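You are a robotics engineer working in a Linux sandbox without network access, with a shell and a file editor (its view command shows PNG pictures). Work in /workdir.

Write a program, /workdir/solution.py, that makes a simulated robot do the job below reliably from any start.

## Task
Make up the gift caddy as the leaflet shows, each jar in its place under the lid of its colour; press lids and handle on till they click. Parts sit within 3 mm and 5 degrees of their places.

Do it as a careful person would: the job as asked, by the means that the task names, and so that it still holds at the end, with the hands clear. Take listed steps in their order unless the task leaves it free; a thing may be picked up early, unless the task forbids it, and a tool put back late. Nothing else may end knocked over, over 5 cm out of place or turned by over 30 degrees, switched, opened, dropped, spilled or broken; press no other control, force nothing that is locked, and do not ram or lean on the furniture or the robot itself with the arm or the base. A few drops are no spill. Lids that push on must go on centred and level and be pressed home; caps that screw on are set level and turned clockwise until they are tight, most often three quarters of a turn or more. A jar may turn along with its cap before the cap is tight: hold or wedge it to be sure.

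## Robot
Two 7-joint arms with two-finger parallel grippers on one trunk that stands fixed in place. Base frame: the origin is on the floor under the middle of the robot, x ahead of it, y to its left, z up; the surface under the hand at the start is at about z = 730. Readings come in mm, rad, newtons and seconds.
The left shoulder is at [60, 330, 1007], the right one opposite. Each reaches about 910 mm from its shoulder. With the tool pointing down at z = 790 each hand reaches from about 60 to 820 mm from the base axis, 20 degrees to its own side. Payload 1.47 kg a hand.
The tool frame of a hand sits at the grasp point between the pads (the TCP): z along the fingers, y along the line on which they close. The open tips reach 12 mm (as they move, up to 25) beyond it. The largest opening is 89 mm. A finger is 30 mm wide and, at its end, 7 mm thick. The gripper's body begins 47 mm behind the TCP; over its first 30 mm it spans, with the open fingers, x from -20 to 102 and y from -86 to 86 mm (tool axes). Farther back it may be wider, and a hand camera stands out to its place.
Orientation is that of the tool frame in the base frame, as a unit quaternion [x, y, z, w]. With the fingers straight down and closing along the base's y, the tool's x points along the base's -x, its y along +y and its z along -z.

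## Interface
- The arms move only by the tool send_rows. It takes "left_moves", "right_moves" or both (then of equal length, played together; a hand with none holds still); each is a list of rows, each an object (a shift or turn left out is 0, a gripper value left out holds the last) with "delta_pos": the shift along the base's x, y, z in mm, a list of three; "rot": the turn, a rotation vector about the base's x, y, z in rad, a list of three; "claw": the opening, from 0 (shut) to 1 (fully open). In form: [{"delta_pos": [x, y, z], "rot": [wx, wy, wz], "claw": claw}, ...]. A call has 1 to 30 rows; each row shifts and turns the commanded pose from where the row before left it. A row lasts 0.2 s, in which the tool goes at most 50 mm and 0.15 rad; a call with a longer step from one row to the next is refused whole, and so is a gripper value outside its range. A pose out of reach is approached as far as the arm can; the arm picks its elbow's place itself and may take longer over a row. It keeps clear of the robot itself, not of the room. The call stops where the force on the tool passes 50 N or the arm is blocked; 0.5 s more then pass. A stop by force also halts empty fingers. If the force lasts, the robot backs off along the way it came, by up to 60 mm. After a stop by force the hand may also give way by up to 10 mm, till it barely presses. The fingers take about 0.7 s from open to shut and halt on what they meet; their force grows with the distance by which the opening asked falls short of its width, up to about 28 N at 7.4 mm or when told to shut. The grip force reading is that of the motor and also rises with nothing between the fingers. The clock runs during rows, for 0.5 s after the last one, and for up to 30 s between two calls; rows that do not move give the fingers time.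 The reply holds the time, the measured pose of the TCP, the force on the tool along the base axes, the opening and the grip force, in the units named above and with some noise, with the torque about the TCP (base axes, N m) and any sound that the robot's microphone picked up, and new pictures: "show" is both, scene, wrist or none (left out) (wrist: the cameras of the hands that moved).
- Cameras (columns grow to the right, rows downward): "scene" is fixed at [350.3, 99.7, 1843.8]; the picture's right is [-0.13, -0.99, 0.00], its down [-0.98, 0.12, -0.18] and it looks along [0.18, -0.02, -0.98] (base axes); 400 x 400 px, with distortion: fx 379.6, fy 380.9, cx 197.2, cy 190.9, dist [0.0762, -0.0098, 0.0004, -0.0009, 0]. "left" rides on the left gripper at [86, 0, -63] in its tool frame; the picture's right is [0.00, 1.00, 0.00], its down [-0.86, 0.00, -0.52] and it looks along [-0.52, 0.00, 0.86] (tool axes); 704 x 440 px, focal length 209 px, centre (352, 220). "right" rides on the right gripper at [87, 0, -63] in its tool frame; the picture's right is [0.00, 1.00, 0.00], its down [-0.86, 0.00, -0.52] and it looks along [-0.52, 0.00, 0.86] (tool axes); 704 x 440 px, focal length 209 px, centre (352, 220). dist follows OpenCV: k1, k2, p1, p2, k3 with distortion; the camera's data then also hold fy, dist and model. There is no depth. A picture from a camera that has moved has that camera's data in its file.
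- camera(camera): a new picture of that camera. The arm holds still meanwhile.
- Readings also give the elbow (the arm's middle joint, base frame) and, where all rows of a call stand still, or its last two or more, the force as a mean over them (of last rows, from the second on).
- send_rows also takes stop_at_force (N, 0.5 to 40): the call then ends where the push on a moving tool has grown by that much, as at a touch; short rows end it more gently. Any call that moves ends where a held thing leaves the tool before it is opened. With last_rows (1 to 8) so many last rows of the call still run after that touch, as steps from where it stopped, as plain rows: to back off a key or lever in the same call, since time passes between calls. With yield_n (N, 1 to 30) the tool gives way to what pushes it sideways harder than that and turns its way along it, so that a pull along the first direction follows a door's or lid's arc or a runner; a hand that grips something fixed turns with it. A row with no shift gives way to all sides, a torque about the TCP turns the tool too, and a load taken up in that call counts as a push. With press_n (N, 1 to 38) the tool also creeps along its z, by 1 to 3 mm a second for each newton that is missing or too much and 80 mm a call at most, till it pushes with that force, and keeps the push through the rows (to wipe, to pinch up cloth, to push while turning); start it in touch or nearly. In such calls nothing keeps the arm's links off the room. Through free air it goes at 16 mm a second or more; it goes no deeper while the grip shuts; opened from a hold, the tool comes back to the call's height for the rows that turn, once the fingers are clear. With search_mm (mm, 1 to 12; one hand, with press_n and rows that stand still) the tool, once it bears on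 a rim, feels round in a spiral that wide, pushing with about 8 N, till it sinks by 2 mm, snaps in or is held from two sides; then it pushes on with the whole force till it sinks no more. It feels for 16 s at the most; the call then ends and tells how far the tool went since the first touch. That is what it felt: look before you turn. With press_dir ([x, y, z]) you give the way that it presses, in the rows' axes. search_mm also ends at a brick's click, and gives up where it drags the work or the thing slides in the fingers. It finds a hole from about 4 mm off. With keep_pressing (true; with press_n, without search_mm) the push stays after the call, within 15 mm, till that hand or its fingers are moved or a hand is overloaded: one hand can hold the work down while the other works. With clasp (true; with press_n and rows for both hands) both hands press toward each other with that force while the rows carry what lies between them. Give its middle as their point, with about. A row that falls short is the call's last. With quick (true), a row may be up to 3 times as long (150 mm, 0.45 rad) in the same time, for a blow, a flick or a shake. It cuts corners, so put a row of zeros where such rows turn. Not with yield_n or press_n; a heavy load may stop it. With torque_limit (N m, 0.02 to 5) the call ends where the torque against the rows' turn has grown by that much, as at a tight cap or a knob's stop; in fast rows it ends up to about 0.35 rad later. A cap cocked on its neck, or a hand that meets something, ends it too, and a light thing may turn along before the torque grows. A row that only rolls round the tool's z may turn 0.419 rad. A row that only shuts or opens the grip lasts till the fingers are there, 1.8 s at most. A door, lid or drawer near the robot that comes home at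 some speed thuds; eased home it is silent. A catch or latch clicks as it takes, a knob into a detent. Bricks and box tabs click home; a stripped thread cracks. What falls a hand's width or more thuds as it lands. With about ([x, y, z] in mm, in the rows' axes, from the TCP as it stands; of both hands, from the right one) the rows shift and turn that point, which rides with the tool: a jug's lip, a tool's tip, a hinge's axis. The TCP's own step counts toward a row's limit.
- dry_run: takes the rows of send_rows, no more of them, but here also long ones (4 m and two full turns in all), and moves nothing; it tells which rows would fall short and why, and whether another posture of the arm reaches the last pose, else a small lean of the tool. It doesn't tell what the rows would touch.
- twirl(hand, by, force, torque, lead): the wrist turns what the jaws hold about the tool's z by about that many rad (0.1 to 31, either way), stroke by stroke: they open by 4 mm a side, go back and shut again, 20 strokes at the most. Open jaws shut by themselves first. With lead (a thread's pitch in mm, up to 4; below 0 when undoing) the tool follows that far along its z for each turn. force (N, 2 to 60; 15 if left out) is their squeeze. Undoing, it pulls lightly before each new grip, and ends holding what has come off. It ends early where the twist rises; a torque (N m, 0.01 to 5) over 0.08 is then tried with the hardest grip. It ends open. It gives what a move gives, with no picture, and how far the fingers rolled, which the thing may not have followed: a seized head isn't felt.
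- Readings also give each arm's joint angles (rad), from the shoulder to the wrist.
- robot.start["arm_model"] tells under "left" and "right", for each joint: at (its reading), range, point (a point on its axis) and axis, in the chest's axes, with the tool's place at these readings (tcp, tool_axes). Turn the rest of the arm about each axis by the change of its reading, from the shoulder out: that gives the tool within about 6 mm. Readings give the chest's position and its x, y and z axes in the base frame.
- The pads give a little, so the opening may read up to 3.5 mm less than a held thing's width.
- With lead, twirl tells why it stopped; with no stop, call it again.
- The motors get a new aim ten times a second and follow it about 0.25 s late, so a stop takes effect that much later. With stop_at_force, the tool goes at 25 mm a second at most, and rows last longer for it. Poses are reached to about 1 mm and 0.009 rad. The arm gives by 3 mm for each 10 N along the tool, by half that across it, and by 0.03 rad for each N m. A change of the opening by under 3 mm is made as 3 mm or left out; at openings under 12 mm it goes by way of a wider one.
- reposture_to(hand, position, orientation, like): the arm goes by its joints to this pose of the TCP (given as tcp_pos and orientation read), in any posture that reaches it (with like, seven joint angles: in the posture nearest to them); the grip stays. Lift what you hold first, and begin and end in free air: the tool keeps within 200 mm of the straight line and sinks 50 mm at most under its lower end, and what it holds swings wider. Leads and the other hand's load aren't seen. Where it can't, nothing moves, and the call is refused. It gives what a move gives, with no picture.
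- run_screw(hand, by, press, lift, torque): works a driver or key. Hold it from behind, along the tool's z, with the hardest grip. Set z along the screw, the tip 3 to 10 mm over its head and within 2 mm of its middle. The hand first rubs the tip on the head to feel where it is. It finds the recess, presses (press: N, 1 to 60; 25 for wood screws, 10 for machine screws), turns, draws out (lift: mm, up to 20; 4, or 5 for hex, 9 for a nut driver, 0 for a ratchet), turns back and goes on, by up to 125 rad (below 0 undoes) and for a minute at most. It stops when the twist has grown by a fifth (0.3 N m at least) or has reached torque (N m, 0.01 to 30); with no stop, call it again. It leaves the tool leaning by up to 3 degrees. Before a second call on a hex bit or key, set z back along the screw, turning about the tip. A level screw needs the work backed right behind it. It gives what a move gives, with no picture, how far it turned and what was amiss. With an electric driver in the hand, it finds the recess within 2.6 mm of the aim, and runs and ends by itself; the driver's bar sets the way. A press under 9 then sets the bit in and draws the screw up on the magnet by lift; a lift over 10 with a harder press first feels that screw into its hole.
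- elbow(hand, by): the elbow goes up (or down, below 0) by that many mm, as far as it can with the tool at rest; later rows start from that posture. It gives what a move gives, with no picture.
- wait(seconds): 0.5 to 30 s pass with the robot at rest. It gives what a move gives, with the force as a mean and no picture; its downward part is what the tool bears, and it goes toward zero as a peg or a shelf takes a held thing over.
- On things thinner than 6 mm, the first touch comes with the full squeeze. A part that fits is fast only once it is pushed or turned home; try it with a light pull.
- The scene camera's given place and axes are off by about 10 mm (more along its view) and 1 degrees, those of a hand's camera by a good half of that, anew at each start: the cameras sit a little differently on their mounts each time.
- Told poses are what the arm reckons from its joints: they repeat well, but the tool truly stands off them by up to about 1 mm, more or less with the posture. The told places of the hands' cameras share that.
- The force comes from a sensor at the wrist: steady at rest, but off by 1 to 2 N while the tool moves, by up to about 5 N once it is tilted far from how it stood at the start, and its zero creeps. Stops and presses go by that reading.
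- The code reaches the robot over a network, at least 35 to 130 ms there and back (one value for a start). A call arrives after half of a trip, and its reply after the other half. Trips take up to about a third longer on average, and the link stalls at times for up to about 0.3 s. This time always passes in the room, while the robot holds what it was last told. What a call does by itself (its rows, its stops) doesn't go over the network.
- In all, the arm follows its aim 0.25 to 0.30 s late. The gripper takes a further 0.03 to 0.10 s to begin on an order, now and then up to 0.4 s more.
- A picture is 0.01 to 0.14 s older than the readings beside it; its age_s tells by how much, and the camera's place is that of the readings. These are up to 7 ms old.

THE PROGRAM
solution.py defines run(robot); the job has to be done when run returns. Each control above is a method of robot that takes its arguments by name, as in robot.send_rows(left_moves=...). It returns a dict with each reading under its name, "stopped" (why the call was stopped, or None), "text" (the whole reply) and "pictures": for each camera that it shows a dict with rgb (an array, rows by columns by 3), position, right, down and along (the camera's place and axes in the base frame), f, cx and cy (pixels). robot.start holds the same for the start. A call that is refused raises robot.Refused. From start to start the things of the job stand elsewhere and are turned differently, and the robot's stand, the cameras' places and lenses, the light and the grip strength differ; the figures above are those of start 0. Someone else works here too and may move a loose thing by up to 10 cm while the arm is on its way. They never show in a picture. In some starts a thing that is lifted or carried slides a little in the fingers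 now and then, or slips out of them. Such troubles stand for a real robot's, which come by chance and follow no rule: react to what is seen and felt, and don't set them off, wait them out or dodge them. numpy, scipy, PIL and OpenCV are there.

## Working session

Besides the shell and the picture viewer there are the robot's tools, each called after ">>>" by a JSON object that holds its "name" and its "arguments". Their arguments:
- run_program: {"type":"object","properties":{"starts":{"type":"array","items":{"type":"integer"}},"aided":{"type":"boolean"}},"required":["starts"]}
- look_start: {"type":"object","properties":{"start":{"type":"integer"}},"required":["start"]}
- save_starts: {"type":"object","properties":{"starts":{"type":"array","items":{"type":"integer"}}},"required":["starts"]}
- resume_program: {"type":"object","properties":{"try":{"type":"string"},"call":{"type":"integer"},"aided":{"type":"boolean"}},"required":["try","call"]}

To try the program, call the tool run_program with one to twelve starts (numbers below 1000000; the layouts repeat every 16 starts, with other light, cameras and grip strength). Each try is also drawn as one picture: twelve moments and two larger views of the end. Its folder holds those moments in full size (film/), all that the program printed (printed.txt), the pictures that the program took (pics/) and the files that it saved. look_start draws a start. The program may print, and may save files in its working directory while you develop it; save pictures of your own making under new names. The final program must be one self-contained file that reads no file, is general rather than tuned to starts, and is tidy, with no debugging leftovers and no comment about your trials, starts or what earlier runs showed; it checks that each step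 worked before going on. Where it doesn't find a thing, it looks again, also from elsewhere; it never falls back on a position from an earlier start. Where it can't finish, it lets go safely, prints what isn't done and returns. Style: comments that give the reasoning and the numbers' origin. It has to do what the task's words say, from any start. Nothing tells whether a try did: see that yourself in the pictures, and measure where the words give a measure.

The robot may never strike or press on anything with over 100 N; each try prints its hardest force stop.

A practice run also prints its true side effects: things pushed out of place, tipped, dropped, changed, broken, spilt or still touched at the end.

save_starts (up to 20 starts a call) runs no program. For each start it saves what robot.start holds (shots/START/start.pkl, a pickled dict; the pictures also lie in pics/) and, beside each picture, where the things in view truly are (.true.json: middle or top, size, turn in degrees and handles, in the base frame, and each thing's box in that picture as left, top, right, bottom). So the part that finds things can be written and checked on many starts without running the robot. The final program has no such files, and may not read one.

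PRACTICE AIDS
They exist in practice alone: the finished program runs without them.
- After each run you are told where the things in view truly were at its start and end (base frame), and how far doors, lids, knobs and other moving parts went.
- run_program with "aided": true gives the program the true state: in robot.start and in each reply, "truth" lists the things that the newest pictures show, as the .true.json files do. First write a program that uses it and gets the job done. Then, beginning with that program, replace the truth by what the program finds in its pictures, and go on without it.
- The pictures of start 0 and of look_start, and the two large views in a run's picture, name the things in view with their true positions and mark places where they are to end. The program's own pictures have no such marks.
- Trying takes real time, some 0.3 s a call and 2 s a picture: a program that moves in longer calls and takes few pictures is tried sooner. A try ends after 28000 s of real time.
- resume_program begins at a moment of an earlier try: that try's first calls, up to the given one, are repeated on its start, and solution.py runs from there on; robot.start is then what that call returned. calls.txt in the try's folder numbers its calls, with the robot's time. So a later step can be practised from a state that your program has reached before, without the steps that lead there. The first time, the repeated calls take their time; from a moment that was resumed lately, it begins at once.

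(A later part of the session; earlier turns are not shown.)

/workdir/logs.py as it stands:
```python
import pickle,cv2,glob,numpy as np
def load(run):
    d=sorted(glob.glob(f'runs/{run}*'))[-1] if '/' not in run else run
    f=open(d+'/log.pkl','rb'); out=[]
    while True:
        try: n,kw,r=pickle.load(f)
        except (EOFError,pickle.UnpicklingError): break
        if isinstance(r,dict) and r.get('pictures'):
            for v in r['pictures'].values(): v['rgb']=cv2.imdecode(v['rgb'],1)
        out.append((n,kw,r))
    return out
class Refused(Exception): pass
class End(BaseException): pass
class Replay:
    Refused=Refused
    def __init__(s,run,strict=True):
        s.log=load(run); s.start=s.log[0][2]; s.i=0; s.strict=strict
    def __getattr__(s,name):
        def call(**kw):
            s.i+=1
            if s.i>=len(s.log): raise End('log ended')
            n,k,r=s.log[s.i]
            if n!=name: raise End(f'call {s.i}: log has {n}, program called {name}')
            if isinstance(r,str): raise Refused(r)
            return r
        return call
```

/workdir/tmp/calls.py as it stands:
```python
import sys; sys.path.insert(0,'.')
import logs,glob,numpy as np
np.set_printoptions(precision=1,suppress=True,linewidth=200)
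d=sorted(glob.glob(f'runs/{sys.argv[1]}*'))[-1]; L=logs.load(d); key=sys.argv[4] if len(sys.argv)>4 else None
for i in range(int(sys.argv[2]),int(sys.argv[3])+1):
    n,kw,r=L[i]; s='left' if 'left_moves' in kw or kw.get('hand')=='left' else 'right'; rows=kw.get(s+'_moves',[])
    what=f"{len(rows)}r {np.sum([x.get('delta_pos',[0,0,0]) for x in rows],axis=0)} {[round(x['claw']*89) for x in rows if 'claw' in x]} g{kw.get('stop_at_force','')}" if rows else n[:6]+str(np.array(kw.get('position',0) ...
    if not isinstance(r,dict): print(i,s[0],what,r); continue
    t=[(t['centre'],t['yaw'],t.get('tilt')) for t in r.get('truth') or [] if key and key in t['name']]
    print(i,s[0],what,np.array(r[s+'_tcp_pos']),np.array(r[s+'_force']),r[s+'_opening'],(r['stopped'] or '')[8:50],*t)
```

>>> {"name": "run_program", "arguments": {"starts": [46,47,48,49,50,51,52,53,54,55,56,57], "aided": true}}

```text
start 46: the program ran to its end; ended at 840 s after 419 calls; force stops 0; side effects: none; picture: runs/032_start46/film.png
truly, at the start (base frame, mm): gift caddy middle [733.0, 122.0, 753.0], turned -105.0 degrees; long divider middle [590.0, 80.0, 754.0], turned -90.0 degrees; short divider middle [510.0, 80.0, 754.0], turned -90.0 degrees; short divider middle [550.0, 80.0, 754.0], turned -90.0 degrees; red cracker jar middle [573.0, 292.0, 765.0], turned 87.0 degrees; yellow cracker jar middle [536.0, 431.0, 765.0], turned -161.0 degrees; green cracker jar middle [754.0, 421.0, 765.0], turned 136.0 degrees; pink cracker jar middle [411.0, 224.0, 765.0], turned 113.0 degrees; blue cracker jar middle [656.0, 367.0, 765.0], turned 68.0 degrees; orange cracker jar middle [445.0, 325.0, 765.0], turned 159.0 degrees; gift card middle [810.0, 325.0, 768.0],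 turned -90.0 degrees; red jar lid middle [396.0, -126.0, 737.0], turned -172.0 degrees; yellow jar lid middle [721.0, -210.0, 737.0], turned -84.0 degrees; green jar lid middle [426.0, 43.0, 737.0], turned 0.0 degrees; pink jar lid middle [781.0, -112.0, 737.0], turned -133.0 degrees; blue jar lid middle [885.0, -198.0, 737.0], turned -55.0 degrees
truly, at the end (base frame, mm): gift caddy middle [730.0, 120.0, 753.0], turned -106.0 degrees; long divider middle [734.0, 119.0, 756.0], turned -106.0 degrees; short divider middle [724.0, 84.0, 756.0], turned -15.0 degrees; short divider middle [744.0, 153.0, 756.0], turned -16.0 degrees; red cracker jar middle [788.0, 178.0, 771.0], turned 73.0 degrees; yellow cracker jar middle [768.0, 108.0, 771.0], turned -147.0 degrees; green cracker jar middle [750.0, 40.0, 771.0], turned 79.0 degrees; pink cracker jar middle [718.0, 197.0, 771.0], turned 115.0 degrees; blue cracker jar middle [700.0, 127.0, 771.0], turned 98.0 degrees; orange cracker jar middle [679.0, 59.0, 771.0], turned 128.0 degrees; gift card middle [658.0, 139.0, 768.0], turned -106.0 degrees; red jar lid middle [788.0, 178.0, 803.0], turned -142.0 degrees; yellow jar lid middle [768.0, 108.0, 803.0], turned -24.0 degrees; green jar lid middle [750.0, 40.0, 803.0], turned -15.0 degrees; pink jar lid middle [718.0, 197.0, 803.0], turned -104.0 degrees; blue jar lid middle [700.0, 127.0, 803.0], turned -24.0 degrees
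419 t840 cpu 107

start 47: the program ran to its end; ended at 781 s after 391 calls; force stops 0; side effects: none; picture: runs/032_start47/film.png
truly, at the start (base frame, mm): gift caddy middle [697.0, 50.0, 753.0], turned -90.0 degrees; long divider middle [590.0, 30.0, 754.0], turned -90.0 degrees; short divider middle [510.0, 30.0, 754.0], turned -90.0 degrees; short divider middle [550.0, 30.0, 754.0], turned -90.0 degrees; red cracker jar middle [725.0, 355.0, 765.0], turned -52.0 degrees; yellow cracker jar middle [590.0, 410.0, 765.0], turned -143.0 degrees; green cracker jar middle [333.0, 291.0, 765.0], turned 134.0 degrees; pink cracker jar middle [397.0, 136.0, 765.0], turned -106.0 degrees; blue cracker jar middle [645.0, 248.0, 765.0], turned 46.0 degrees; orange cracker jar middle [491.0, 214.0, 765.0], turned 22.0 degrees; gift card middle [810.0, 275.0, 768.0], turned -90.0 degrees; red jar lid middle [639.0, -143.0, 737.0], turned 11.0 degrees; yellow jar lid middle [532.0, -262.0, 737.0], turned 164.0 degrees; green jar lid middle [397.0, 38.0, 737.0], turned -62.0 degrees; pink jar lid middle [631.0, -269.0, 737.0], turned 82.0 degrees; blue jar lid middle [775.0, -161.0, 737.0], turned 121.0 degrees
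truly, at the end (base frame, mm): gift caddy middle [693.0, 54.0, 753.0], turned -90.0 degrees; long divider middle [697.0, 54.0, 756.0], turned -90.0 degrees; short divider middle [698.0, 18.0, 756.0], turned 1.0 degrees; short divider middle [697.0, 90.0, 756.0], turned 0.0 degrees; red cracker jar middle [733.0, 125.0, 771.0], turned -67.0 degrees; yellow cracker jar middle [732.0, 54.0, 771.0], turned -145.0 degrees; green cracker jar middle [734.0, -18.0, 771.0], turned -166.0 degrees; pink cracker jar middle [662.0, 127.0, 771.0], turned -92.0 degrees; blue cracker jar middle [663.0, 56.0, 771.0], turned 14.0 degrees; orange cracker jar middle [662.0, -18.0, 771.0], turned 22.0 degrees; gift card middle [619.0, 55.0, 768.0], turned -89.0 degrees; red jar lid middle [733.0, 125.0, 803.0], turned 10.0 degrees; yellow jar lid middle [732.0, 54.0, 803.0], turned -167.0 degrees; green jar lid middle [734.0, -18.0, 803.0], turned -62.0 degrees; pink jar lid middle [662.0, 127.0, 803.0], turned 155.0 degrees; blue jar lid middle [663.0, 56.0, 803.0], turned 149.0 degrees
391 t781 cpu 94

start 48: the program ran to its end; ended at 706 s after 350 calls; force stops 0; side effects: none; picture: runs/032_start48/film.png
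truly, at the start (base frame, mm): gift caddy middle [716.0, 80.0, 753.0], turned -90.0 degrees; long divider middle [590.0, 80.0, 754.0], turned -90.0 degrees; short divider middle [510.0, 80.0, 754.0], turned -90.0 degrees; short divider middle [550.0, 80.0, 754.0], turned -90.0 degrees; red cracker jar middle [742.0, 268.0, 765.0], turned 173.0 degrees; yellow cracker jar middle [538.0, 293.0, 765.0], turned -156.0 degrees; green cracker jar middle [659.0, 391.0, 765.0], turned 43.0 degrees; pink cracker jar middle [633.0, 262.0, 765.0], turned 178.0 degrees; blue cracker jar middle [431.0, 234.0, 765.0], turned -166.0 degrees; orange cracker jar middle [491.0, 425.0, 765.0], turned -156.0 degrees; gift card middle [810.0, 325.0, 768.0], turned -90.0 degrees; red jar lid middle [449.0, -240.0, 737.0], turned -152.0 degrees; yellow jar lid middle [844.0, -209.0, 737.0], turned 31.0 degrees; green jar lid middle [594.0, -104.0, 737.0], turned -96.0 degrees; pink jar lid middle [408.0, -28.0, 737.0], turned 45.0 degrees; blue jar lid middle [723.0, -121.0, 737.0], turned -73.0 degrees
truly, at the end (base frame, mm): gift caddy middle [714.0, 82.0, 753.0], turned -90.0 degrees; long divider middle [718.0, 82.0, 756.0], turned -90.0 degrees; short divider middle [718.0, 46.0, 756.0], turned 0.0 degrees; short divider middle [718.0, 118.0, 756.0], turned -1.0 degrees; red cracker jar middle [755.0, 153.0, 771.0], turned 172.0 degrees; yellow cracker jar middle [753.0, 82.0, 771.0], turned 157.0 degrees; green cracker jar middle [754.0, 9.0, 771.0], turned -2.0 degrees; pink cracker jar middle [683.0, 154.0, 771.0], turned 177.0 degrees; blue cracker jar middle [684.0, 84.0, 771.0], turned 164.0 degrees; orange cracker jar middle [681.0, 10.0, 771.0], turned 143.0 degrees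; gift card middle [639.0, 83.0, 768.0], turned -90.0 degrees; red jar lid middle [755.0, 153.0, 803.0], turned -123.0 degrees; yellow jar lid middle [753.0, 82.0, 803.0], turned 105.0 degrees; green jar lid middle [754.0, 9.0, 803.0], turned -96.0 degrees; pink jar lid middle [683.0, 154.0, 803.0], turned 45.0 degrees; blue jar lid middle [684.0, 84.0, 803.0], turned -43.0 degrees
350 t706 cpu 73

start 49: the program ran to its end; ended at 800 s after 408 calls; force stops 0; side effects: none; picture: runs/032_start49/film.png
truly, at the start (base frame, mm): gift caddy middle [732.0, 98.0, 753.0], turned -100.0 degrees; long divider middle [590.0, 80.0, 754.0], turned -90.0 degrees; short divider middle [510.0, 80.0, 754.0], turned -90.0 degrees; short divider middle [550.0, 80.0, 754.0], turned -90.0 degrees; red cracker jar middle [879.0, 427.0, 765.0], turned 43.0 degrees; yellow cracker jar middle [732.0, 437.0, 765.0], turned -165.0 degrees; green cracker jar middle [565.0, 259.0, 765.0], turned -34.0 degrees; pink cracker jar middle [427.0, 251.0, 765.0], turned 176.0 degrees; blue cracker jar middle [623.0, 368.0, 765.0], turned 138.0 degrees; orange cracker jar middle [523.0, 385.0, 765.0], turned -31.0 degrees; gift card middle [810.0, 325.0, 768.0], turned -90.0 degrees; red jar lid middle [464.0, -176.0, 737.0], turned -158.0 degrees; yellow jar lid middle [583.0, -216.0, 737.0], turned 41.0 degrees; green jar lid middle [423.0, 170.0, 737.0], turned -13.0 degrees; pink jar lid middle [442.0, 78.0, 737.0], turned -85.0 degrees; blue jar lid middle [622.0, -111.0, 737.0], turned 149.0 degrees
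truly, at the end (base frame, mm): gift caddy middle [730.0, 101.0, 753.0], turned -100.0 degrees; long divider middle [734.0, 100.0, 756.0], turned -100.0 degrees; short divider middle [727.0, 65.0, 756.0], turned -10.0 degrees; short divider middle [741.0, 135.0, 756.0], turned -10.0 degrees; red cracker jar middle [782.0, 165.0, 771.0], turned 29.0 degrees; yellow cracker jar middle [769.0, 93.0, 771.0], turned 135.0 degrees; green cracker jar middle [757.0, 23.0, 771.0], turned -49.0 degrees; pink cracker jar middle [711.0, 177.0, 771.0], turned 175.0 degrees; blue cracker jar middle [699.0, 106.0, 771.0], turned 167.0 degrees; orange cracker jar middle [686.0, 35.0, 771.0], turned -92.0 degrees; gift card middle [657.0, 114.0, 768.0], turned -100.0 degrees; red jar lid middle [782.0, 165.0, 803.0], turned -127.0 degrees; yellow jar lid middle [769.0, 93.0, 803.0], turned 64.0 degrees; green jar lid middle [757.0, 23.0, 803.0], turned -28.0 degrees; pink jar lid middle [711.0, 177.0, 803.0], turned -69.0 degrees; blue jar lid middle [699.0, 106.0, 803.0], turned 139.0 degrees
408 t800 cpu 85

start 50: the program ran to its end; ended at 846 s after 408 calls; force stops 0; side effects: none; picture: runs/032_start50/film.png
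truly, at the start (base frame, mm): gift caddy middle [728.0, 65.0, 753.0], turned 77.0 degrees; long divider middle [590.0, 30.0, 754.0], turned -90.0 degrees; short divider middle [510.0, 30.0, 754.0], turned -90.0 degrees; short divider middle [550.0, 30.0, 754.0], turned -90.0 degrees; red cracker jar middle [443.0, 281.0, 765.0], turned 153.0 degrees; yellow cracker jar middle [681.0, 279.0, 765.0], turned 38.0 degrees; green cracker jar middle [388.0, 385.0, 765.0], turned 70.0 degrees; pink cracker jar middle [383.0, 114.0, 765.0], turned 168.0 degrees; blue cracker jar middle [567.0, 217.0, 765.0], turned 82.0 degrees; orange cracker jar middle [567.0, 388.0, 765.0], turned 28.0 degrees; gift card middle [810.0, 275.0, 768.0], turned -90.0 degrees; red jar lid middle [620.0, -411.0, 737.0], turned -90.0 degrees; yellow jar lid middle [348.0, -103.0, 737.0], turned -143.0 degrees; green jar lid middle [724.0, -396.0, 737.0], turned -96.0 degrees; pink jar lid middle [840.0, -275.0, 737.0], turned -7.0 degrees; blue jar lid middle [801.0, -164.0, 737.0], turned 121.0 degrees
truly, at the end (base frame, mm): gift caddy middle [702.0, 67.0, 753.0], turned -82.0 degrees; long divider middle [706.0, 69.0, 756.0], turned -82.0 degrees; short divider middle [711.0, 33.0, 756.0], turned 8.0 degrees; short divider middle [701.0, 104.0, 756.0], turned 7.0 degrees; red cracker jar middle [731.0, 145.0, 771.0], turned 152.0 degrees; yellow cracker jar middle [742.0, 73.0, 771.0], turned 24.0 degrees; green cracker jar middle [751.0, 2.0, 771.0], turned 85.0 degrees; pink cracker jar middle [660.0, 133.0, 771.0], turned -177.0 degrees; blue cracker jar middle [671.0, 64.0, 771.0], turned 51.0 degrees; orange cracker jar middle [679.0, -8.0, 771.0], turned -3.0 degrees; gift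 card middle [628.0, 58.0, 768.0], turned -83.0 degrees; red jar lid middle [731.0, 145.0, 803.0], turned 15.0 degrees; yellow jar lid middle [742.0, 73.0, 803.0], turned -128.0 degrees; green jar lid middle [751.0, 2.0, 803.0], turned 24.0 degrees; pink jar lid middle [660.0, 133.0, 803.0], turned 8.0 degrees; blue jar lid middle [671.0, 64.0, 803.0], turned 149.0 degrees
408 t846 cpu 93

start 51: the program ran to its end; ended at 772 s after 376 calls; force stops 0; side effects: none; picture: runs/032_start51/film.png
truly, at the start (base frame, mm): gift caddy middle [713.0, 96.0, 753.0], turned -91.0 degrees; long divider middle [590.0, 80.0, 754.0], turned -90.0 degrees; short divider middle [510.0, 80.0, 754.0], turned -90.0 degrees; short divider middle [550.0, 80.0, 754.0], turned -90.0 degrees; red cracker jar middle [891.0, 326.0, 765.0], turned 104.0 degrees; yellow cracker jar middle [447.0, 117.0, 765.0], turned -30.0 degrees; green cracker jar middle [578.0, 252.0, 765.0], turned -165.0 degrees; pink cracker jar middle [475.0, 241.0, 765.0], turned -175.0 degrees; blue cracker jar middle [713.0, 400.0, 765.0], turned -92.0 degrees; orange cracker jar middle [486.0, 381.0, 765.0], turned -46.0 degrees; gift card middle [810.0, 325.0, 768.0], turned -90.0 degrees; red jar lid middle [353.0, -148.0, 737.0], turned 5.0 degrees; yellow jar lid middle [455.0, -99.0, 737.0], turned -161.0 degrees; green jar lid middle [428.0, 24.0, 737.0], turned -127.0 degrees; pink jar lid middle [640.0, -353.0, 737.0], turned -21.0 degrees; blue jar lid middle [614.0, -119.0, 737.0], turned -86.0 degrees
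truly, at the end (base frame, mm): gift caddy middle [710.0, 99.0, 753.0], turned -92.0 degrees; long divider middle [714.0, 98.0, 756.0], turned -91.0 degrees; short divider middle [713.0, 63.0, 756.0], turned 179.0 degrees; short divider middle [715.0, 134.0, 756.0], turned -2.0 degrees; red cracker jar middle [752.0, 170.0, 771.0], turned 89.0 degrees; yellow cracker jar middle [751.0, 97.0, 771.0], turned -46.0 degrees; green cracker jar middle [747.0, 26.0, 771.0], turned 166.0 degrees; pink cracker jar middle [680.0, 173.0, 771.0], turned -175.0 degrees; blue cracker jar middle [678.0, 100.0, 771.0], turned -137.0 degrees; orange cracker jar middle [676.0, 28.0, 771.0], turned -92.0 degrees; gift card middle [635.0, 101.0, 768.0], turned -91.0 degrees; red jar lid middle [752.0, 170.0, 803.0], turned 20.0 degrees; yellow jar lid middle [751.0, 97.0, 803.0], turned -161.0 degrees; green jar lid middle [747.0, 26.0, 803.0], turned -127.0 degrees; pink jar lid middle [680.0, 173.0, 803.0], turned 102.0 degrees; blue jar lid middle [678.0, 100.0, 803.0], turned -87.0 degrees
376 t772 cpu 92

start 52: the program ran to its end; ended at 925 s after 442 calls; force stops 0; side effects: none; picture: runs/032_start52/film.png
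truly, at the start (base frame, mm): gift caddy middle [720.0, 28.0, 753.0], turned -90.0 degrees; long divider middle [590.0, 30.0, 754.0], turned -90.0 degrees; short divider middle [510.0, 30.0, 754.0], turned -90.0 degrees; short divider middle [550.0, 30.0, 754.0], turned -90.0 degrees; red cracker jar middle [747.0, 245.0, 765.0], turned 90.0 degrees; yellow cracker jar middle [650.0, 224.0, 765.0], turned -166.0 degrees; green cracker jar middle [694.0, 361.0, 765.0], turned 23.0 degrees; pink cracker jar middle [420.0, 126.0, 765.0], turned -140.0 degrees; blue cracker jar middle [603.0, 333.0, 765.0], turned 117.0 degrees; orange cracker jar middle [457.0, 234.0, 765.0], turned 142.0 degrees; gift card middle [810.0, 275.0, 768.0], turned -90.0 degrees; red jar lid middle [429.0, 14.0, 737.0], turned 160.0 degrees; yellow jar lid middle [760.0, -206.0, 737.0], turned -22.0 degrees; green jar lid middle [516.0, -142.0, 737.0], turned -119.0 degrees; pink jar lid middle [341.0, -133.0, 737.0], turned -175.0 degrees; blue jar lid middle [672.0, -172.0, 737.0], turned 78.0 degrees
truly, at the end (base frame, mm): gift caddy middle [710.0, 32.0, 753.0], turned -88.0 degrees; long divider middle [714.0, 32.0, 756.0], turned -88.0 degrees; short divider middle [716.0, -4.0, 756.0], turned -178.0 degrees; short divider middle [713.0, 68.0, 756.0], turned 2.0 degrees; red cracker jar middle [748.0, 104.0, 771.0], turned 91.0 degrees; yellow cracker jar middle [751.0, 35.0, 771.0], turned 174.0 degrees; green cracker jar middle [754.0, -38.0, 771.0], turned -22.0 degrees; pink cracker jar middle [677.0, 102.0, 771.0], turned -140.0 degrees; blue cracker jar middle [678.0, 32.0, 771.0], turned 73.0 degrees; orange cracker jar middle [681.0, -42.0, 771.0], turned 142.0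 degrees; gift card middle [636.0, 31.0, 768.0], turned -88.0 degrees; red jar lid middle [748.0, 104.0, 803.0], turned 161.0 degrees; yellow jar lid middle [751.0, 35.0, 803.0], turned 8.0 degrees; green jar lid middle [754.0, -38.0, 803.0], turned -105.0 degrees; pink jar lid middle [677.0, 102.0, 803.0], turned -159.0 degrees; blue jar lid middle [678.0, 32.0, 803.0], turned 107.0 degrees
442 t924 cpu 145

start 53: the program ran to its end; ended at 726 s after 381 calls; force stops 0; side effects: none; picture: runs/032_start53/film.png
truly, at the start (base frame, mm): gift caddy middle [716.0, 76.0, 753.0], turned -89.0 degrees; long divider middle [590.0, 80.0, 754.0], turned -90.0 degrees; short divider middle [510.0, 80.0, 754.0], turned -90.0 degrees; short divider middle [550.0, 80.0, 754.0], turned -90.0 degrees; red cracker jar middle [858.0, 432.0, 765.0], turned -74.0 degrees; yellow cracker jar middle [725.0, 421.0, 765.0], turned -144.0 degrees; green cracker jar middle [386.0, 355.0, 765.0], turned -164.0 degrees; pink cracker jar middle [629.0, 298.0, 765.0], turned -15.0 degrees; blue cracker jar middle [539.0, 262.0, 765.0], turned 118.0 degrees; orange cracker jar middle [520.0, 437.0, 765.0], turned -63.0 degrees; gift card middle [810.0, 325.0, 768.0], turned -90.0 degrees; red jar lid middle [408.0, -163.0, 737.0], turned -160.0 degrees; yellow jar lid middle [433.0, 27.0, 737.0], turned 90.0 degrees; green jar lid middle [694.0, -107.0, 737.0], turned 178.0 degrees; pink jar lid middle [592.0, -122.0, 737.0], turned -103.0 degrees; blue jar lid middle [874.0, -142.0, 737.0], turned 26.0 degrees
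truly, at the end (base frame, mm): gift caddy middle [712.0, 77.0, 753.0], turned -90.0 degrees; long divider middle [716.0, 77.0, 756.0], turned -90.0 degrees; short divider middle [717.0, 41.0, 756.0], turned 1.0 degrees; short divider middle [716.0, 113.0, 756.0], turned 0.0 degrees; red cracker jar middle [751.0, 150.0, 771.0], turned -105.0 degrees; yellow cracker jar middle [753.0, 77.0, 771.0], turned -160.0 degrees; green cracker jar middle [754.0, 6.0, 771.0], turned -149.0 degrees; pink cracker jar middle [680.0, 148.0, 771.0], turned -32.0 degrees; blue cracker jar middle [681.0, 77.0, 771.0], turned 87.0 degrees; orange cracker jar middle [681.0, 5.0, 771.0], turned -124.0 degrees; gift card middle [638.0, 77.0, 768.0], turned -89.0 degrees; red jar lid middle [751.0, 150.0, 803.0], turned -160.0 degrees; yellow jar lid middle [753.0, 77.0, 803.0], turned 90.0 degrees; green jar lid middle [754.0, 6.0, 803.0], turned -167.0 degrees; pink jar lid middle [680.0, 148.0, 803.0], turned -76.0 degrees; blue jar lid middle [681.0, 77.0, 803.0], turned 72.0 degrees
381 t726 cpu 66

start 54: the program ran to its end; ended at 757 s after 405 calls; force stops 0; side effects: none; picture: runs/032_start54/film.png
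truly, at the start (base frame, mm): gift caddy middle [735.0, 73.0, 753.0], turned -101.0 degrees; long divider middle [590.0, 80.0, 754.0], turned -90.0 degrees; short divider middle [510.0, 80.0, 754.0], turned -90.0 degrees; short divider middle [550.0, 80.0, 754.0], turned -90.0 degrees; red cracker jar middle [744.0, 431.0, 765.0], turned 136.0 degrees; yellow cracker jar middle [444.0, 419.0, 765.0], turned -30.0 degrees; green cracker jar middle [928.0, 368.0, 765.0], turned -70.0 degrees; pink cracker jar middle [446.0, 277.0, 765.0], turned 62.0 degrees; blue cracker jar middle [685.0, 289.0, 765.0], turned -120.0 degrees; orange cracker jar middle [538.0, 451.0, 765.0], turned -163.0 degrees; gift card middle [810.0, 325.0, 768.0], turned -90.0 degrees; red jar lid middle [723.0, -157.0, 737.0], turned 45.0 degrees; yellow jar lid middle [359.0, -149.0, 737.0], turned -102.0 degrees; green jar lid middle [381.0, 89.0, 737.0], turned -79.0 degrees; pink jar lid middle [499.0, -214.0, 737.0], turned 156.0 degrees; blue jar lid middle [593.0, -172.0, 737.0], turned 49.0 degrees
truly, at the end (base frame, mm): gift caddy middle [732.0, 72.0, 753.0], turned -102.0 degrees; long divider middle [736.0, 71.0, 756.0], turned -102.0 degrees; short divider middle [729.0, 36.0, 756.0], turned -11.0 degrees; short divider middle [743.0, 106.0, 756.0], turned -12.0 degrees; red cracker jar middle [785.0, 134.0, 771.0], turned 106.0 degrees; yellow cracker jar middle [772.0, 65.0, 771.0], turned -76.0 degrees; green cracker jar middle [758.0, -5.0, 771.0], turned -71.0 degrees; pink cracker jar middle [715.0, 149.0, 771.0], turned 62.0 degrees; blue cracker jar middle [701.0, 78.0, 771.0], turned -180.0 degrees; orange cracker jar middle [685.0, 8.0, 771.0], turned 137.0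 degrees; gift card middle [659.0, 87.0, 768.0], turned -101.0 degrees; red jar lid middle [785.0, 134.0, 803.0], turned 47.0 degrees; yellow jar lid middle [772.0, 65.0, 803.0], turned -102.0 degrees; green jar lid middle [758.0, -5.0, 803.0], turned -94.0 degrees; pink jar lid middle [715.0, 149.0, 803.0], turned 141.0 degrees; blue jar lid middle [701.0, 78.0, 803.0], turned 35.0 degrees
405 t757 cpu 73

start 55: the program ran to its end; ended at 859 s after 433 calls; force stops 0; side effects: none; picture: runs/032_start55/film.png
truly, at the start (base frame, mm): gift caddy middle [700.0, 83.0, 753.0], turned -96.0 degrees; long divider middle [590.0, 80.0, 754.0], turned -90.0 degrees; short divider middle [510.0, 80.0, 754.0], turned -90.0 degrees; short divider middle [550.0, 80.0, 754.0], turned -90.0 degrees; red cracker jar middle [864.0, 458.0, 765.0], turned 160.0 degrees; yellow cracker jar middle [541.0, 260.0, 765.0], turned -174.0 degrees; green cracker jar middle [680.0, 339.0, 765.0], turned -125.0 degrees; pink cracker jar middle [400.0, 126.0, 765.0], turned 169.0 degrees; blue cracker jar middle [571.0, 351.0, 765.0], turned -151.0 degrees; orange cracker jar middle [454.0, 290.0, 765.0], turned 171.0 degrees; gift card middle [810.0, 325.0, 768.0], turned -90.0 degrees; red jar lid middle [399.0, -79.0, 737.0], turned -95.0 degrees; yellow jar lid middle [457.0, -198.0, 737.0], turned 22.0 degrees; green jar lid middle [505.0, -98.0, 737.0], turned 51.0 degrees; pink jar lid middle [806.0, -129.0, 737.0], turned 115.0 degrees; blue jar lid middle [716.0, -106.0, 737.0], turned -94.0 degrees
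truly, at the end (base frame, mm): gift caddy middle [699.0, 86.0, 753.0], turned -96.0 degrees; long divider middle [703.0, 85.0, 756.0], turned -96.0 degrees; short divider middle [699.0, 50.0, 756.0], turned -5.0 degrees; short divider middle [707.0, 121.0, 756.0], turned -6.0 degrees; red cracker jar middle [747.0, 154.0, 771.0], turned 130.0 degrees; yellow cracker jar middle [740.0, 82.0, 771.0], turned 155.0 degrees; green cracker jar middle [732.0, 11.0, 771.0], turned -169.0 degrees; pink cracker jar middle [674.0, 162.0, 771.0], turned -176.0 degrees; blue cracker jar middle [668.0, 90.0, 771.0], turned 123.0 degrees; orange cracker jar middle [660.0, 17.0, 771.0], turned 155.0 degrees; gift card middle [625.0, 93.0, 768.0], turned -96.0 degrees; red jar lid middle [747.0, 154.0, 803.0], turned -66.0 degrees; yellow jar lid middle [740.0, 82.0, 803.0], turned 23.0 degrees; green jar lid middle [732.0, 11.0, 803.0], turned 66.0 degrees; pink jar lid middle [674.0, 162.0, 803.0], turned 145.0 degrees; blue jar lid middle [668.0, 90.0, 803.0], turned -95.0 degrees
433 t859 cpu 96

start 56: the program ran to its end; ended at 854 s after 410 calls; force stops 0; side effects: none; picture: runs/032_start56/film.png
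truly, at the start (base frame, mm): gift caddy middle [734.0, 100.0, 753.0], turned -92.0 degrees; long divider middle [590.0, 80.0, 754.0], turned -90.0 degrees; short divider middle [510.0, 80.0, 754.0], turned -90.0 degrees; short divider middle [550.0, 80.0, 754.0], turned -90.0 degrees; red cracker jar middle [889.0, 402.0, 765.0], turned -137.0 degrees; yellow cracker jar middle [399.0, 158.0, 765.0], turned 164.0 degrees; green cracker jar middle [631.0, 436.0, 765.0], turned -26.0 degrees; pink cracker jar middle [572.0, 254.0, 765.0], turned 169.0 degrees; blue cracker jar middle [461.0, 344.0, 765.0], turned 160.0 degrees; orange cracker jar middle [680.0, 310.0, 765.0], turned -126.0 degrees; gift card middle [810.0, 325.0, 768.0], turned -90.0 degrees; red jar lid middle [517.0, -90.0, 737.0], turned 31.0 degrees; yellow jar lid middle [636.0, -184.0, 737.0], turned -102.0 degrees; green jar lid middle [721.0, -169.0, 737.0], turned 91.0 degrees; pink jar lid middle [395.0, 27.0, 737.0], turned -55.0 degrees; blue jar lid middle [817.0, -145.0, 737.0], turned 59.0 degrees
truly, at the end (base frame, mm): gift caddy middle [732.0, 102.0, 753.0], turned -92.0 degrees; long divider middle [736.0, 102.0, 756.0], turned -92.0 degrees; short divider middle [735.0, 67.0, 756.0], turned -2.0 degrees; short divider middle [738.0, 138.0, 756.0], turned -3.0 degrees; red cracker jar middle [775.0, 172.0, 771.0], turned -150.0 degrees; yellow cracker jar middle [772.0, 101.0, 771.0], turned 165.0 degrees; green cracker jar middle [770.0, 29.0, 771.0], turned -86.0 degrees; pink cracker jar middle [702.0, 175.0, 771.0], turned 170.0 degrees; blue cracker jar middle [701.0, 104.0, 771.0], turned 115.0 degrees; orange cracker jar middle [697.0, 32.0, 771.0], turned -171.0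 degrees; gift card middle [657.0, 105.0, 768.0], turned -92.0 degrees; red jar lid middle [775.0, 172.0, 803.0], turned 32.0 degrees; yellow jar lid middle [772.0, 101.0, 803.0], turned -101.0 degrees; green jar lid middle [770.0, 29.0, 803.0], turned 107.0 degrees; pink jar lid middle [702.0, 175.0, 803.0], turned -55.0 degrees; blue jar lid middle [701.0, 104.0, 803.0], turned 88.0 degrees
410 t854 cpu 110

start 57: the program ran to its end; ended at 725 s after 367 calls; force stops 0; side effects: none; picture: runs/032_start57/film.png
truly, at the start (base frame, mm): gift caddy middle [737.0, 179.0, 753.0], turned -97.0 degrees; long divider middle [590.0, 180.0, 754.0], turned -90.0 degrees; short divider middle [510.0, 180.0, 754.0], turned -90.0 degrees; short divider middle [550.0, 180.0, 754.0], turned -90.0 degrees; red cracker jar middle [397.0, 261.0, 765.0], turned 0.0 degrees; yellow cracker jar middle [710.0, 534.0, 765.0], turned 124.0 degrees; green cracker jar middle [859.0, 511.0, 765.0], turned 79.0 degrees; pink cracker jar middle [577.0, 481.0, 765.0], turned 89.0 degrees; blue cracker jar middle [520.0, 363.0, 765.0], turned -21.0 degrees; orange cracker jar middle [689.0, 382.0, 765.0], turned -6.0 degrees; gift card middle [810.0, 425.0, 768.0], turned -90.0 degrees; red jar lid middle [563.0, -35.0, 737.0], turned 126.0 degrees; yellow jar lid middle [827.0, -58.0, 737.0], turned 18.0 degrees; green jar lid middle [537.0, 58.0, 737.0], turned -107.0 degrees; pink jar lid middle [370.0, 106.0, 737.0], turned 13.0 degrees; blue jar lid middle [695.0, -25.0, 737.0], turned -94.0 degrees
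truly, at the end (base frame, mm): gift caddy middle [736.0, 182.0, 753.0], turned -97.0 degrees; long divider middle [741.0, 181.0, 756.0], turned -97.0 degrees; short divider middle [737.0, 146.0, 756.0], turned -6.0 degrees; short divider middle [745.0, 217.0, 756.0], turned -7.0 degrees; red cracker jar middle [785.0, 249.0, 771.0], turned 30.0 degrees; yellow cracker jar middle [776.0, 177.0, 771.0], turned 64.0 degrees; green cracker jar middle [767.0, 106.0, 771.0], turned 80.0 degrees; pink cracker jar middle [713.0, 258.0, 771.0], turned 74.0 degrees; blue cracker jar middle [706.0, 186.0, 771.0], turned -65.0 degrees; orange cracker jar middle [696.0, 114.0, 771.0], turned -51.0 degrees; gift card middle [663.0, 191.0, 768.0], turned -97.0 degrees; red jar lid middle [785.0, 249.0, 803.0], turned 156.0 degrees; yellow jar lid middle [776.0, 177.0, 803.0], turned -13.0 degrees; green jar lid middle [767.0, 106.0, 803.0], turned -107.0 degrees; pink jar lid middle [713.0, 258.0, 803.0], turned 12.0 degrees; blue jar lid middle [706.0, 186.0, 803.0], turned -124.0 degrees
367 t725 cpu 75
```

```bash
cd /workdir && python tl.py 032; python ev.py 032
```

```text
032_start46 
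  40:SLIP long divider; F1(591,73); 153:pink jar moved; F0(504,209); 291:pink lid caught on jar's rim; 379:slid | 419 t840 cpu 107
032_start47 250:pink lid moved; F0(710,-251) | 391 t781 cpu 94
032_start48  | 350 t706 cpu 73
032_start49 
  40:SLIP long divider; F0(590,81); 288:pink lid caught on jar's rim | 408 t800 cpu 85
032_start50 100:slid; 186:aside red li; 251:aside green  | 408 t846 cpu 93
032_start51 229:aside pink l | 376 t772 cpu 92
032_start52 3:stopped (left hand): the arm was blocked (forearm on something ; F0(725,29); 75:first short divider doesn't go into its slot; F0(722,29); 95:first short divider doesn't go into its slot; F0(718,30); 159:yellow jar moved; F0(735,223) | 442 t924 cpu 145
032_start53  | 381 t726 cpu 66
032_start54 166:orange jar moved; F0(575,397) | 405 t757 cpu 73
032_start55 
  152:SLIP blue jar; F90(591,405); 163:aside blue j; 312:pink lid caught on jar's rim | 433 t859 cpu 96
032_start56 295:blue lid moved; F0(760,-176) | 410 t854 cpu 110
032_start57 278:aside orange | 367 t725 cpu 75
032_start46 15  
032_start47 15 bluj[2.  1.8 0. ] blul[2.  1.8 0. ] 
032_start48 15 bluj[2.  1.7 0. ] blul[2.  1.7 0. ] 
032_start49 15  
032_start50 15  
032_start51 15  
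032_start52 15 yelj[1.1 1.6 0. ] yell[1.1 1.6 0. ] 
032_start53 15  
032_start54 15 grej[0.8 1.8 0. ] grel[0.8 1.8 0. ] 
032_start55 15  
032_start56 15  
032_start57 15  
```

```bash
cd /workdir && awk '$1<=125' runs/032_start52/dbg.txt | grep -v -E "candidate|scores|merits" | cut -c1-230 | head -100; python tmp/calls.py 032_start52 1 8 left | cut -c1-220
```

```text
  3     9    [stop] stopped (left hand): the arm was blocked (forearm on something outside); the commanded pose is now the measured one
 33    64 caddy [ 725.    26.7  730. ] -0.2 0.61
 33    64 dividers [ 550.6   29.6  734. ] -89.8 0.6
 33    64 handle [ 660.4 -341.8  734. ] -0.1 0.62
 33    64 card [ 810.6  274.8  734. ] 89.7 0.7
 33    64 [('red', 747, 245), ('yellow', 650, 223), ('green', 694, 360), ('pink', 421, 126), ('blue', 603, 332), ('orange', 457, 233)]
 33    64 [('red', 429, 12), ('yellow', 761, -208), ('green', 517, -144), ('pink', 340, -136), ('blue', 673, -174), ('orange', 660, -264)]
 33    64 handle: right cost 34.0 tilt 45 x -13 yaw -0 -> 92 [-0.2  0.2  0.4  2.2  1.3 -0.2 -1.2]
 33    64 long divider: left cost 18.5 tilt 24 x -4 yaw -90 -> -90 [ 0.3  0.5  0.1  1.8  0.5  0.7 -1.6]
 36    91   fit long divider: 0.89 [-0.6 -0.7  0. ] [ 0.   0.  -0.1]  ERR [ 0.  -1.1  0. ]
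 38    95   gripped 4.1 [ 1.1 -0.  -0. ] [ 0.5  0.   0. ]
 43   106   in hand 2 0.61 0.61  [ 0.  -0.4 -1.2]  ERR [-0.6 -1.9 -0.1]
 43   106   held  ERR [-0.6 -2.2 -1.3]
 43   106   fit caddy: 0.61 [-1.5 -0.6  0. ] [ 0.   0.  -0.1]  ERR [-0.5 -1.9  0. ]
 45   111   entered True [ 2.3 -0.4 38.7] [ 0.3 -0.1  0.4]
 46   112   flush [-1.5  0.3 38.8] [ 0.3 -2.   0.9] False
 47   114   level [-0.9  0.1 32. ] [ 0.1  0.1  0.3] False
 48   117   lowered [-0.2  0.3 -0.9] [ 0.2  0.1  0.8] False
 52   122   fit caddy: 0.43 [ 0.6  3.3  0. ] [ 0.   0.   0.2]  ERR [ 0.1 -1.6  0. ]
 52   122   fit long divider: 0.85 [ 0.4  2.  -1.4] [ 0.  -0.4  0. ]  ERR [ 0.8 -1.9 -1.4]
 52   122 first short divider: left cost 15.3 tilt 0 x -26 yaw -90 -> -0 [ 0.5  0.5 -0.   1.8  0.   0.8 -1.1]
 56   130   fit first short divider: 0.91 [-0.3  0.7  0. ] [ 0.  0. -0.]  ERR [ 0.2  0.3  0. ]
 58   134   gripped 4.1 [-0.1  0.   0.5] [-0.1  0.3  0.5]
 63   146   in hand 2 0.42 0.42  [ 2.2 -0.  -1.8]  ERR [-0.9 -0.8  0.6]
 63   146   held  ERR [ 1.3 -0.8 -1.2]
 63   146   fit caddy: 0.40 [ 0.7  1.9  0. ] [ 0.  0.  0.]  ERR [ 0.2 -3.   0. ]
 63   146 find again caddy
 70   167 found caddy 0 [ 725.   29.  730.]  ERR [ 1.1 -1.5  0. ]
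 72   184   entered True [ 2.2 -0.3 38.7] [ 0.3  0.   0.2]
 73   185   flush [-1.7  0.4 40. ] [ 2.8  0.4  1.4] False
 74   189   level [-0.8  1.1 32.1] [-0.1  1.1  0.7] False
 75   190   lowered [-0.3  0.5 30.9] [-0.4  1.5  1.2] True
 75   190 TROUBLE the first short divider doesn't go into its slot
 82   204   in hand 2 0.44 0.44  [ 1.2 -0.   0.8]  ERR [ 1.2 -0.8 -1.6]
 82   204   held  ERR [ 2.2 -0.8 -0.9]
 82   204   fit caddy: 0.35 [-2.7  0.4  0. ] [ 0.   0.   0.8]  ERR [ 0.5 -2.5  0. ]
 82   204 find again caddy
 90   237 found caddy 0 [ 722.   29.  730.]  ERR [ 1.1 -1.7  0. ]
 92   253   entered True [ 2.  -0.7 38.9] [ 0.4  0.  -0.4]
 93   255   flush [-1.5  0.9 39. ] [ 2.3  0.3  0.1] False
 94   258   level [ 0.5 -0.7 35.5] [-1.1 -0.3  3.7] False
 95   260   lowered [ 0.1 -1.2 33.8] [-2.2  0.1  2.7] True
 95   260 TROUBLE the first short divider doesn't go into its slot
100   269   in hand 2 0.7 0.7  [ 0.8  0.   1.2]  ERR [ 2.2 -0.8 -2.2]
100   269   held  ERR [ 2.5 -0.7 -1. ]
100   269   fit caddy: 0.36 [-3.4  0.8  0. ] [ 0.   0.   0.9]  ERR [ 0.9 -1.9  0. ]
100   269 find again caddy
110   300 found caddy 0 [ 718.   30.  730.]  ERR [ 1.2 -0.6  0. ]
112   317   entered True [ 1.9 -0.1 38.6] [-0.2  0.   0. ]
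113   318   flush [-2.5 -0.3 38.6] [ 2.8  0.3  0.8] False
114   322   level [-0.1  0.7 32.9] [-0.2  0.3  0. ] False
115   325   lowered [ 0.4  0.1 -0.8] [-0.5  0.2  1.5] False
119   329   fit caddy: 0.52 [-2.1  1.2  0. ] [ 0.   0.   0.4]  ERR [ 0.4  0.3  0. ]
119   329   fit first short divider: 0.80 [-0.3 -0.3  0.1] [ 0.8  0.1 -0. ]  ERR [ 0.8 -0.2  0.1]
119   329 second short divider: right cost 15.5 tilt 12 x -27 yaw 90 -> 2 [ 0.5  0.4  0.1  2.   0.3  0.7 -1.2]
124   339   fit second short divider: 0.84 [ 1.2 -0.4  0. ] [ 0.   0.  -0.7]  ERR [ 1.5 -0.8  0. ]
1 l repost[533.7 243.8 967.5] [533.6 243.7 967.6] [-0.4  0.3 -0.1] 88.8 
2 r repost[ 350. -320.  980.] [ 349.9 -320.1  979.8] [ 0.6  0.  -0.3] 88.8 
3 l repost[350. 320. 980.] [443.  264.  961.3] [-0.3 -0.1  0.3] 88.8 (left hand): the arm was blocked (forearm 
4 l repost[517.5 250.  991.6] [518.1 250.2 990.9] [ 0.5  0.9 -0.3] 88.8 
5 l 2r [0 0 0] [] g [517.9 250.  991.3] [ 0.3  0.7 -0.3] 88.8 
6 l repost[690.  260.  953.3] [690.7 260.3 953.5] [ 0.   1.2 -0.4] 88.8 
7 l 2r [0 0 0] [] g [690.4 260.2 953.5] [ 0.   1.1 -0.3] 88.8 
8 l repost[595.1 148.4 977.6] [594.5 148.4 978. ] [ 0.3  0.9 -0.2] 88.8 
```

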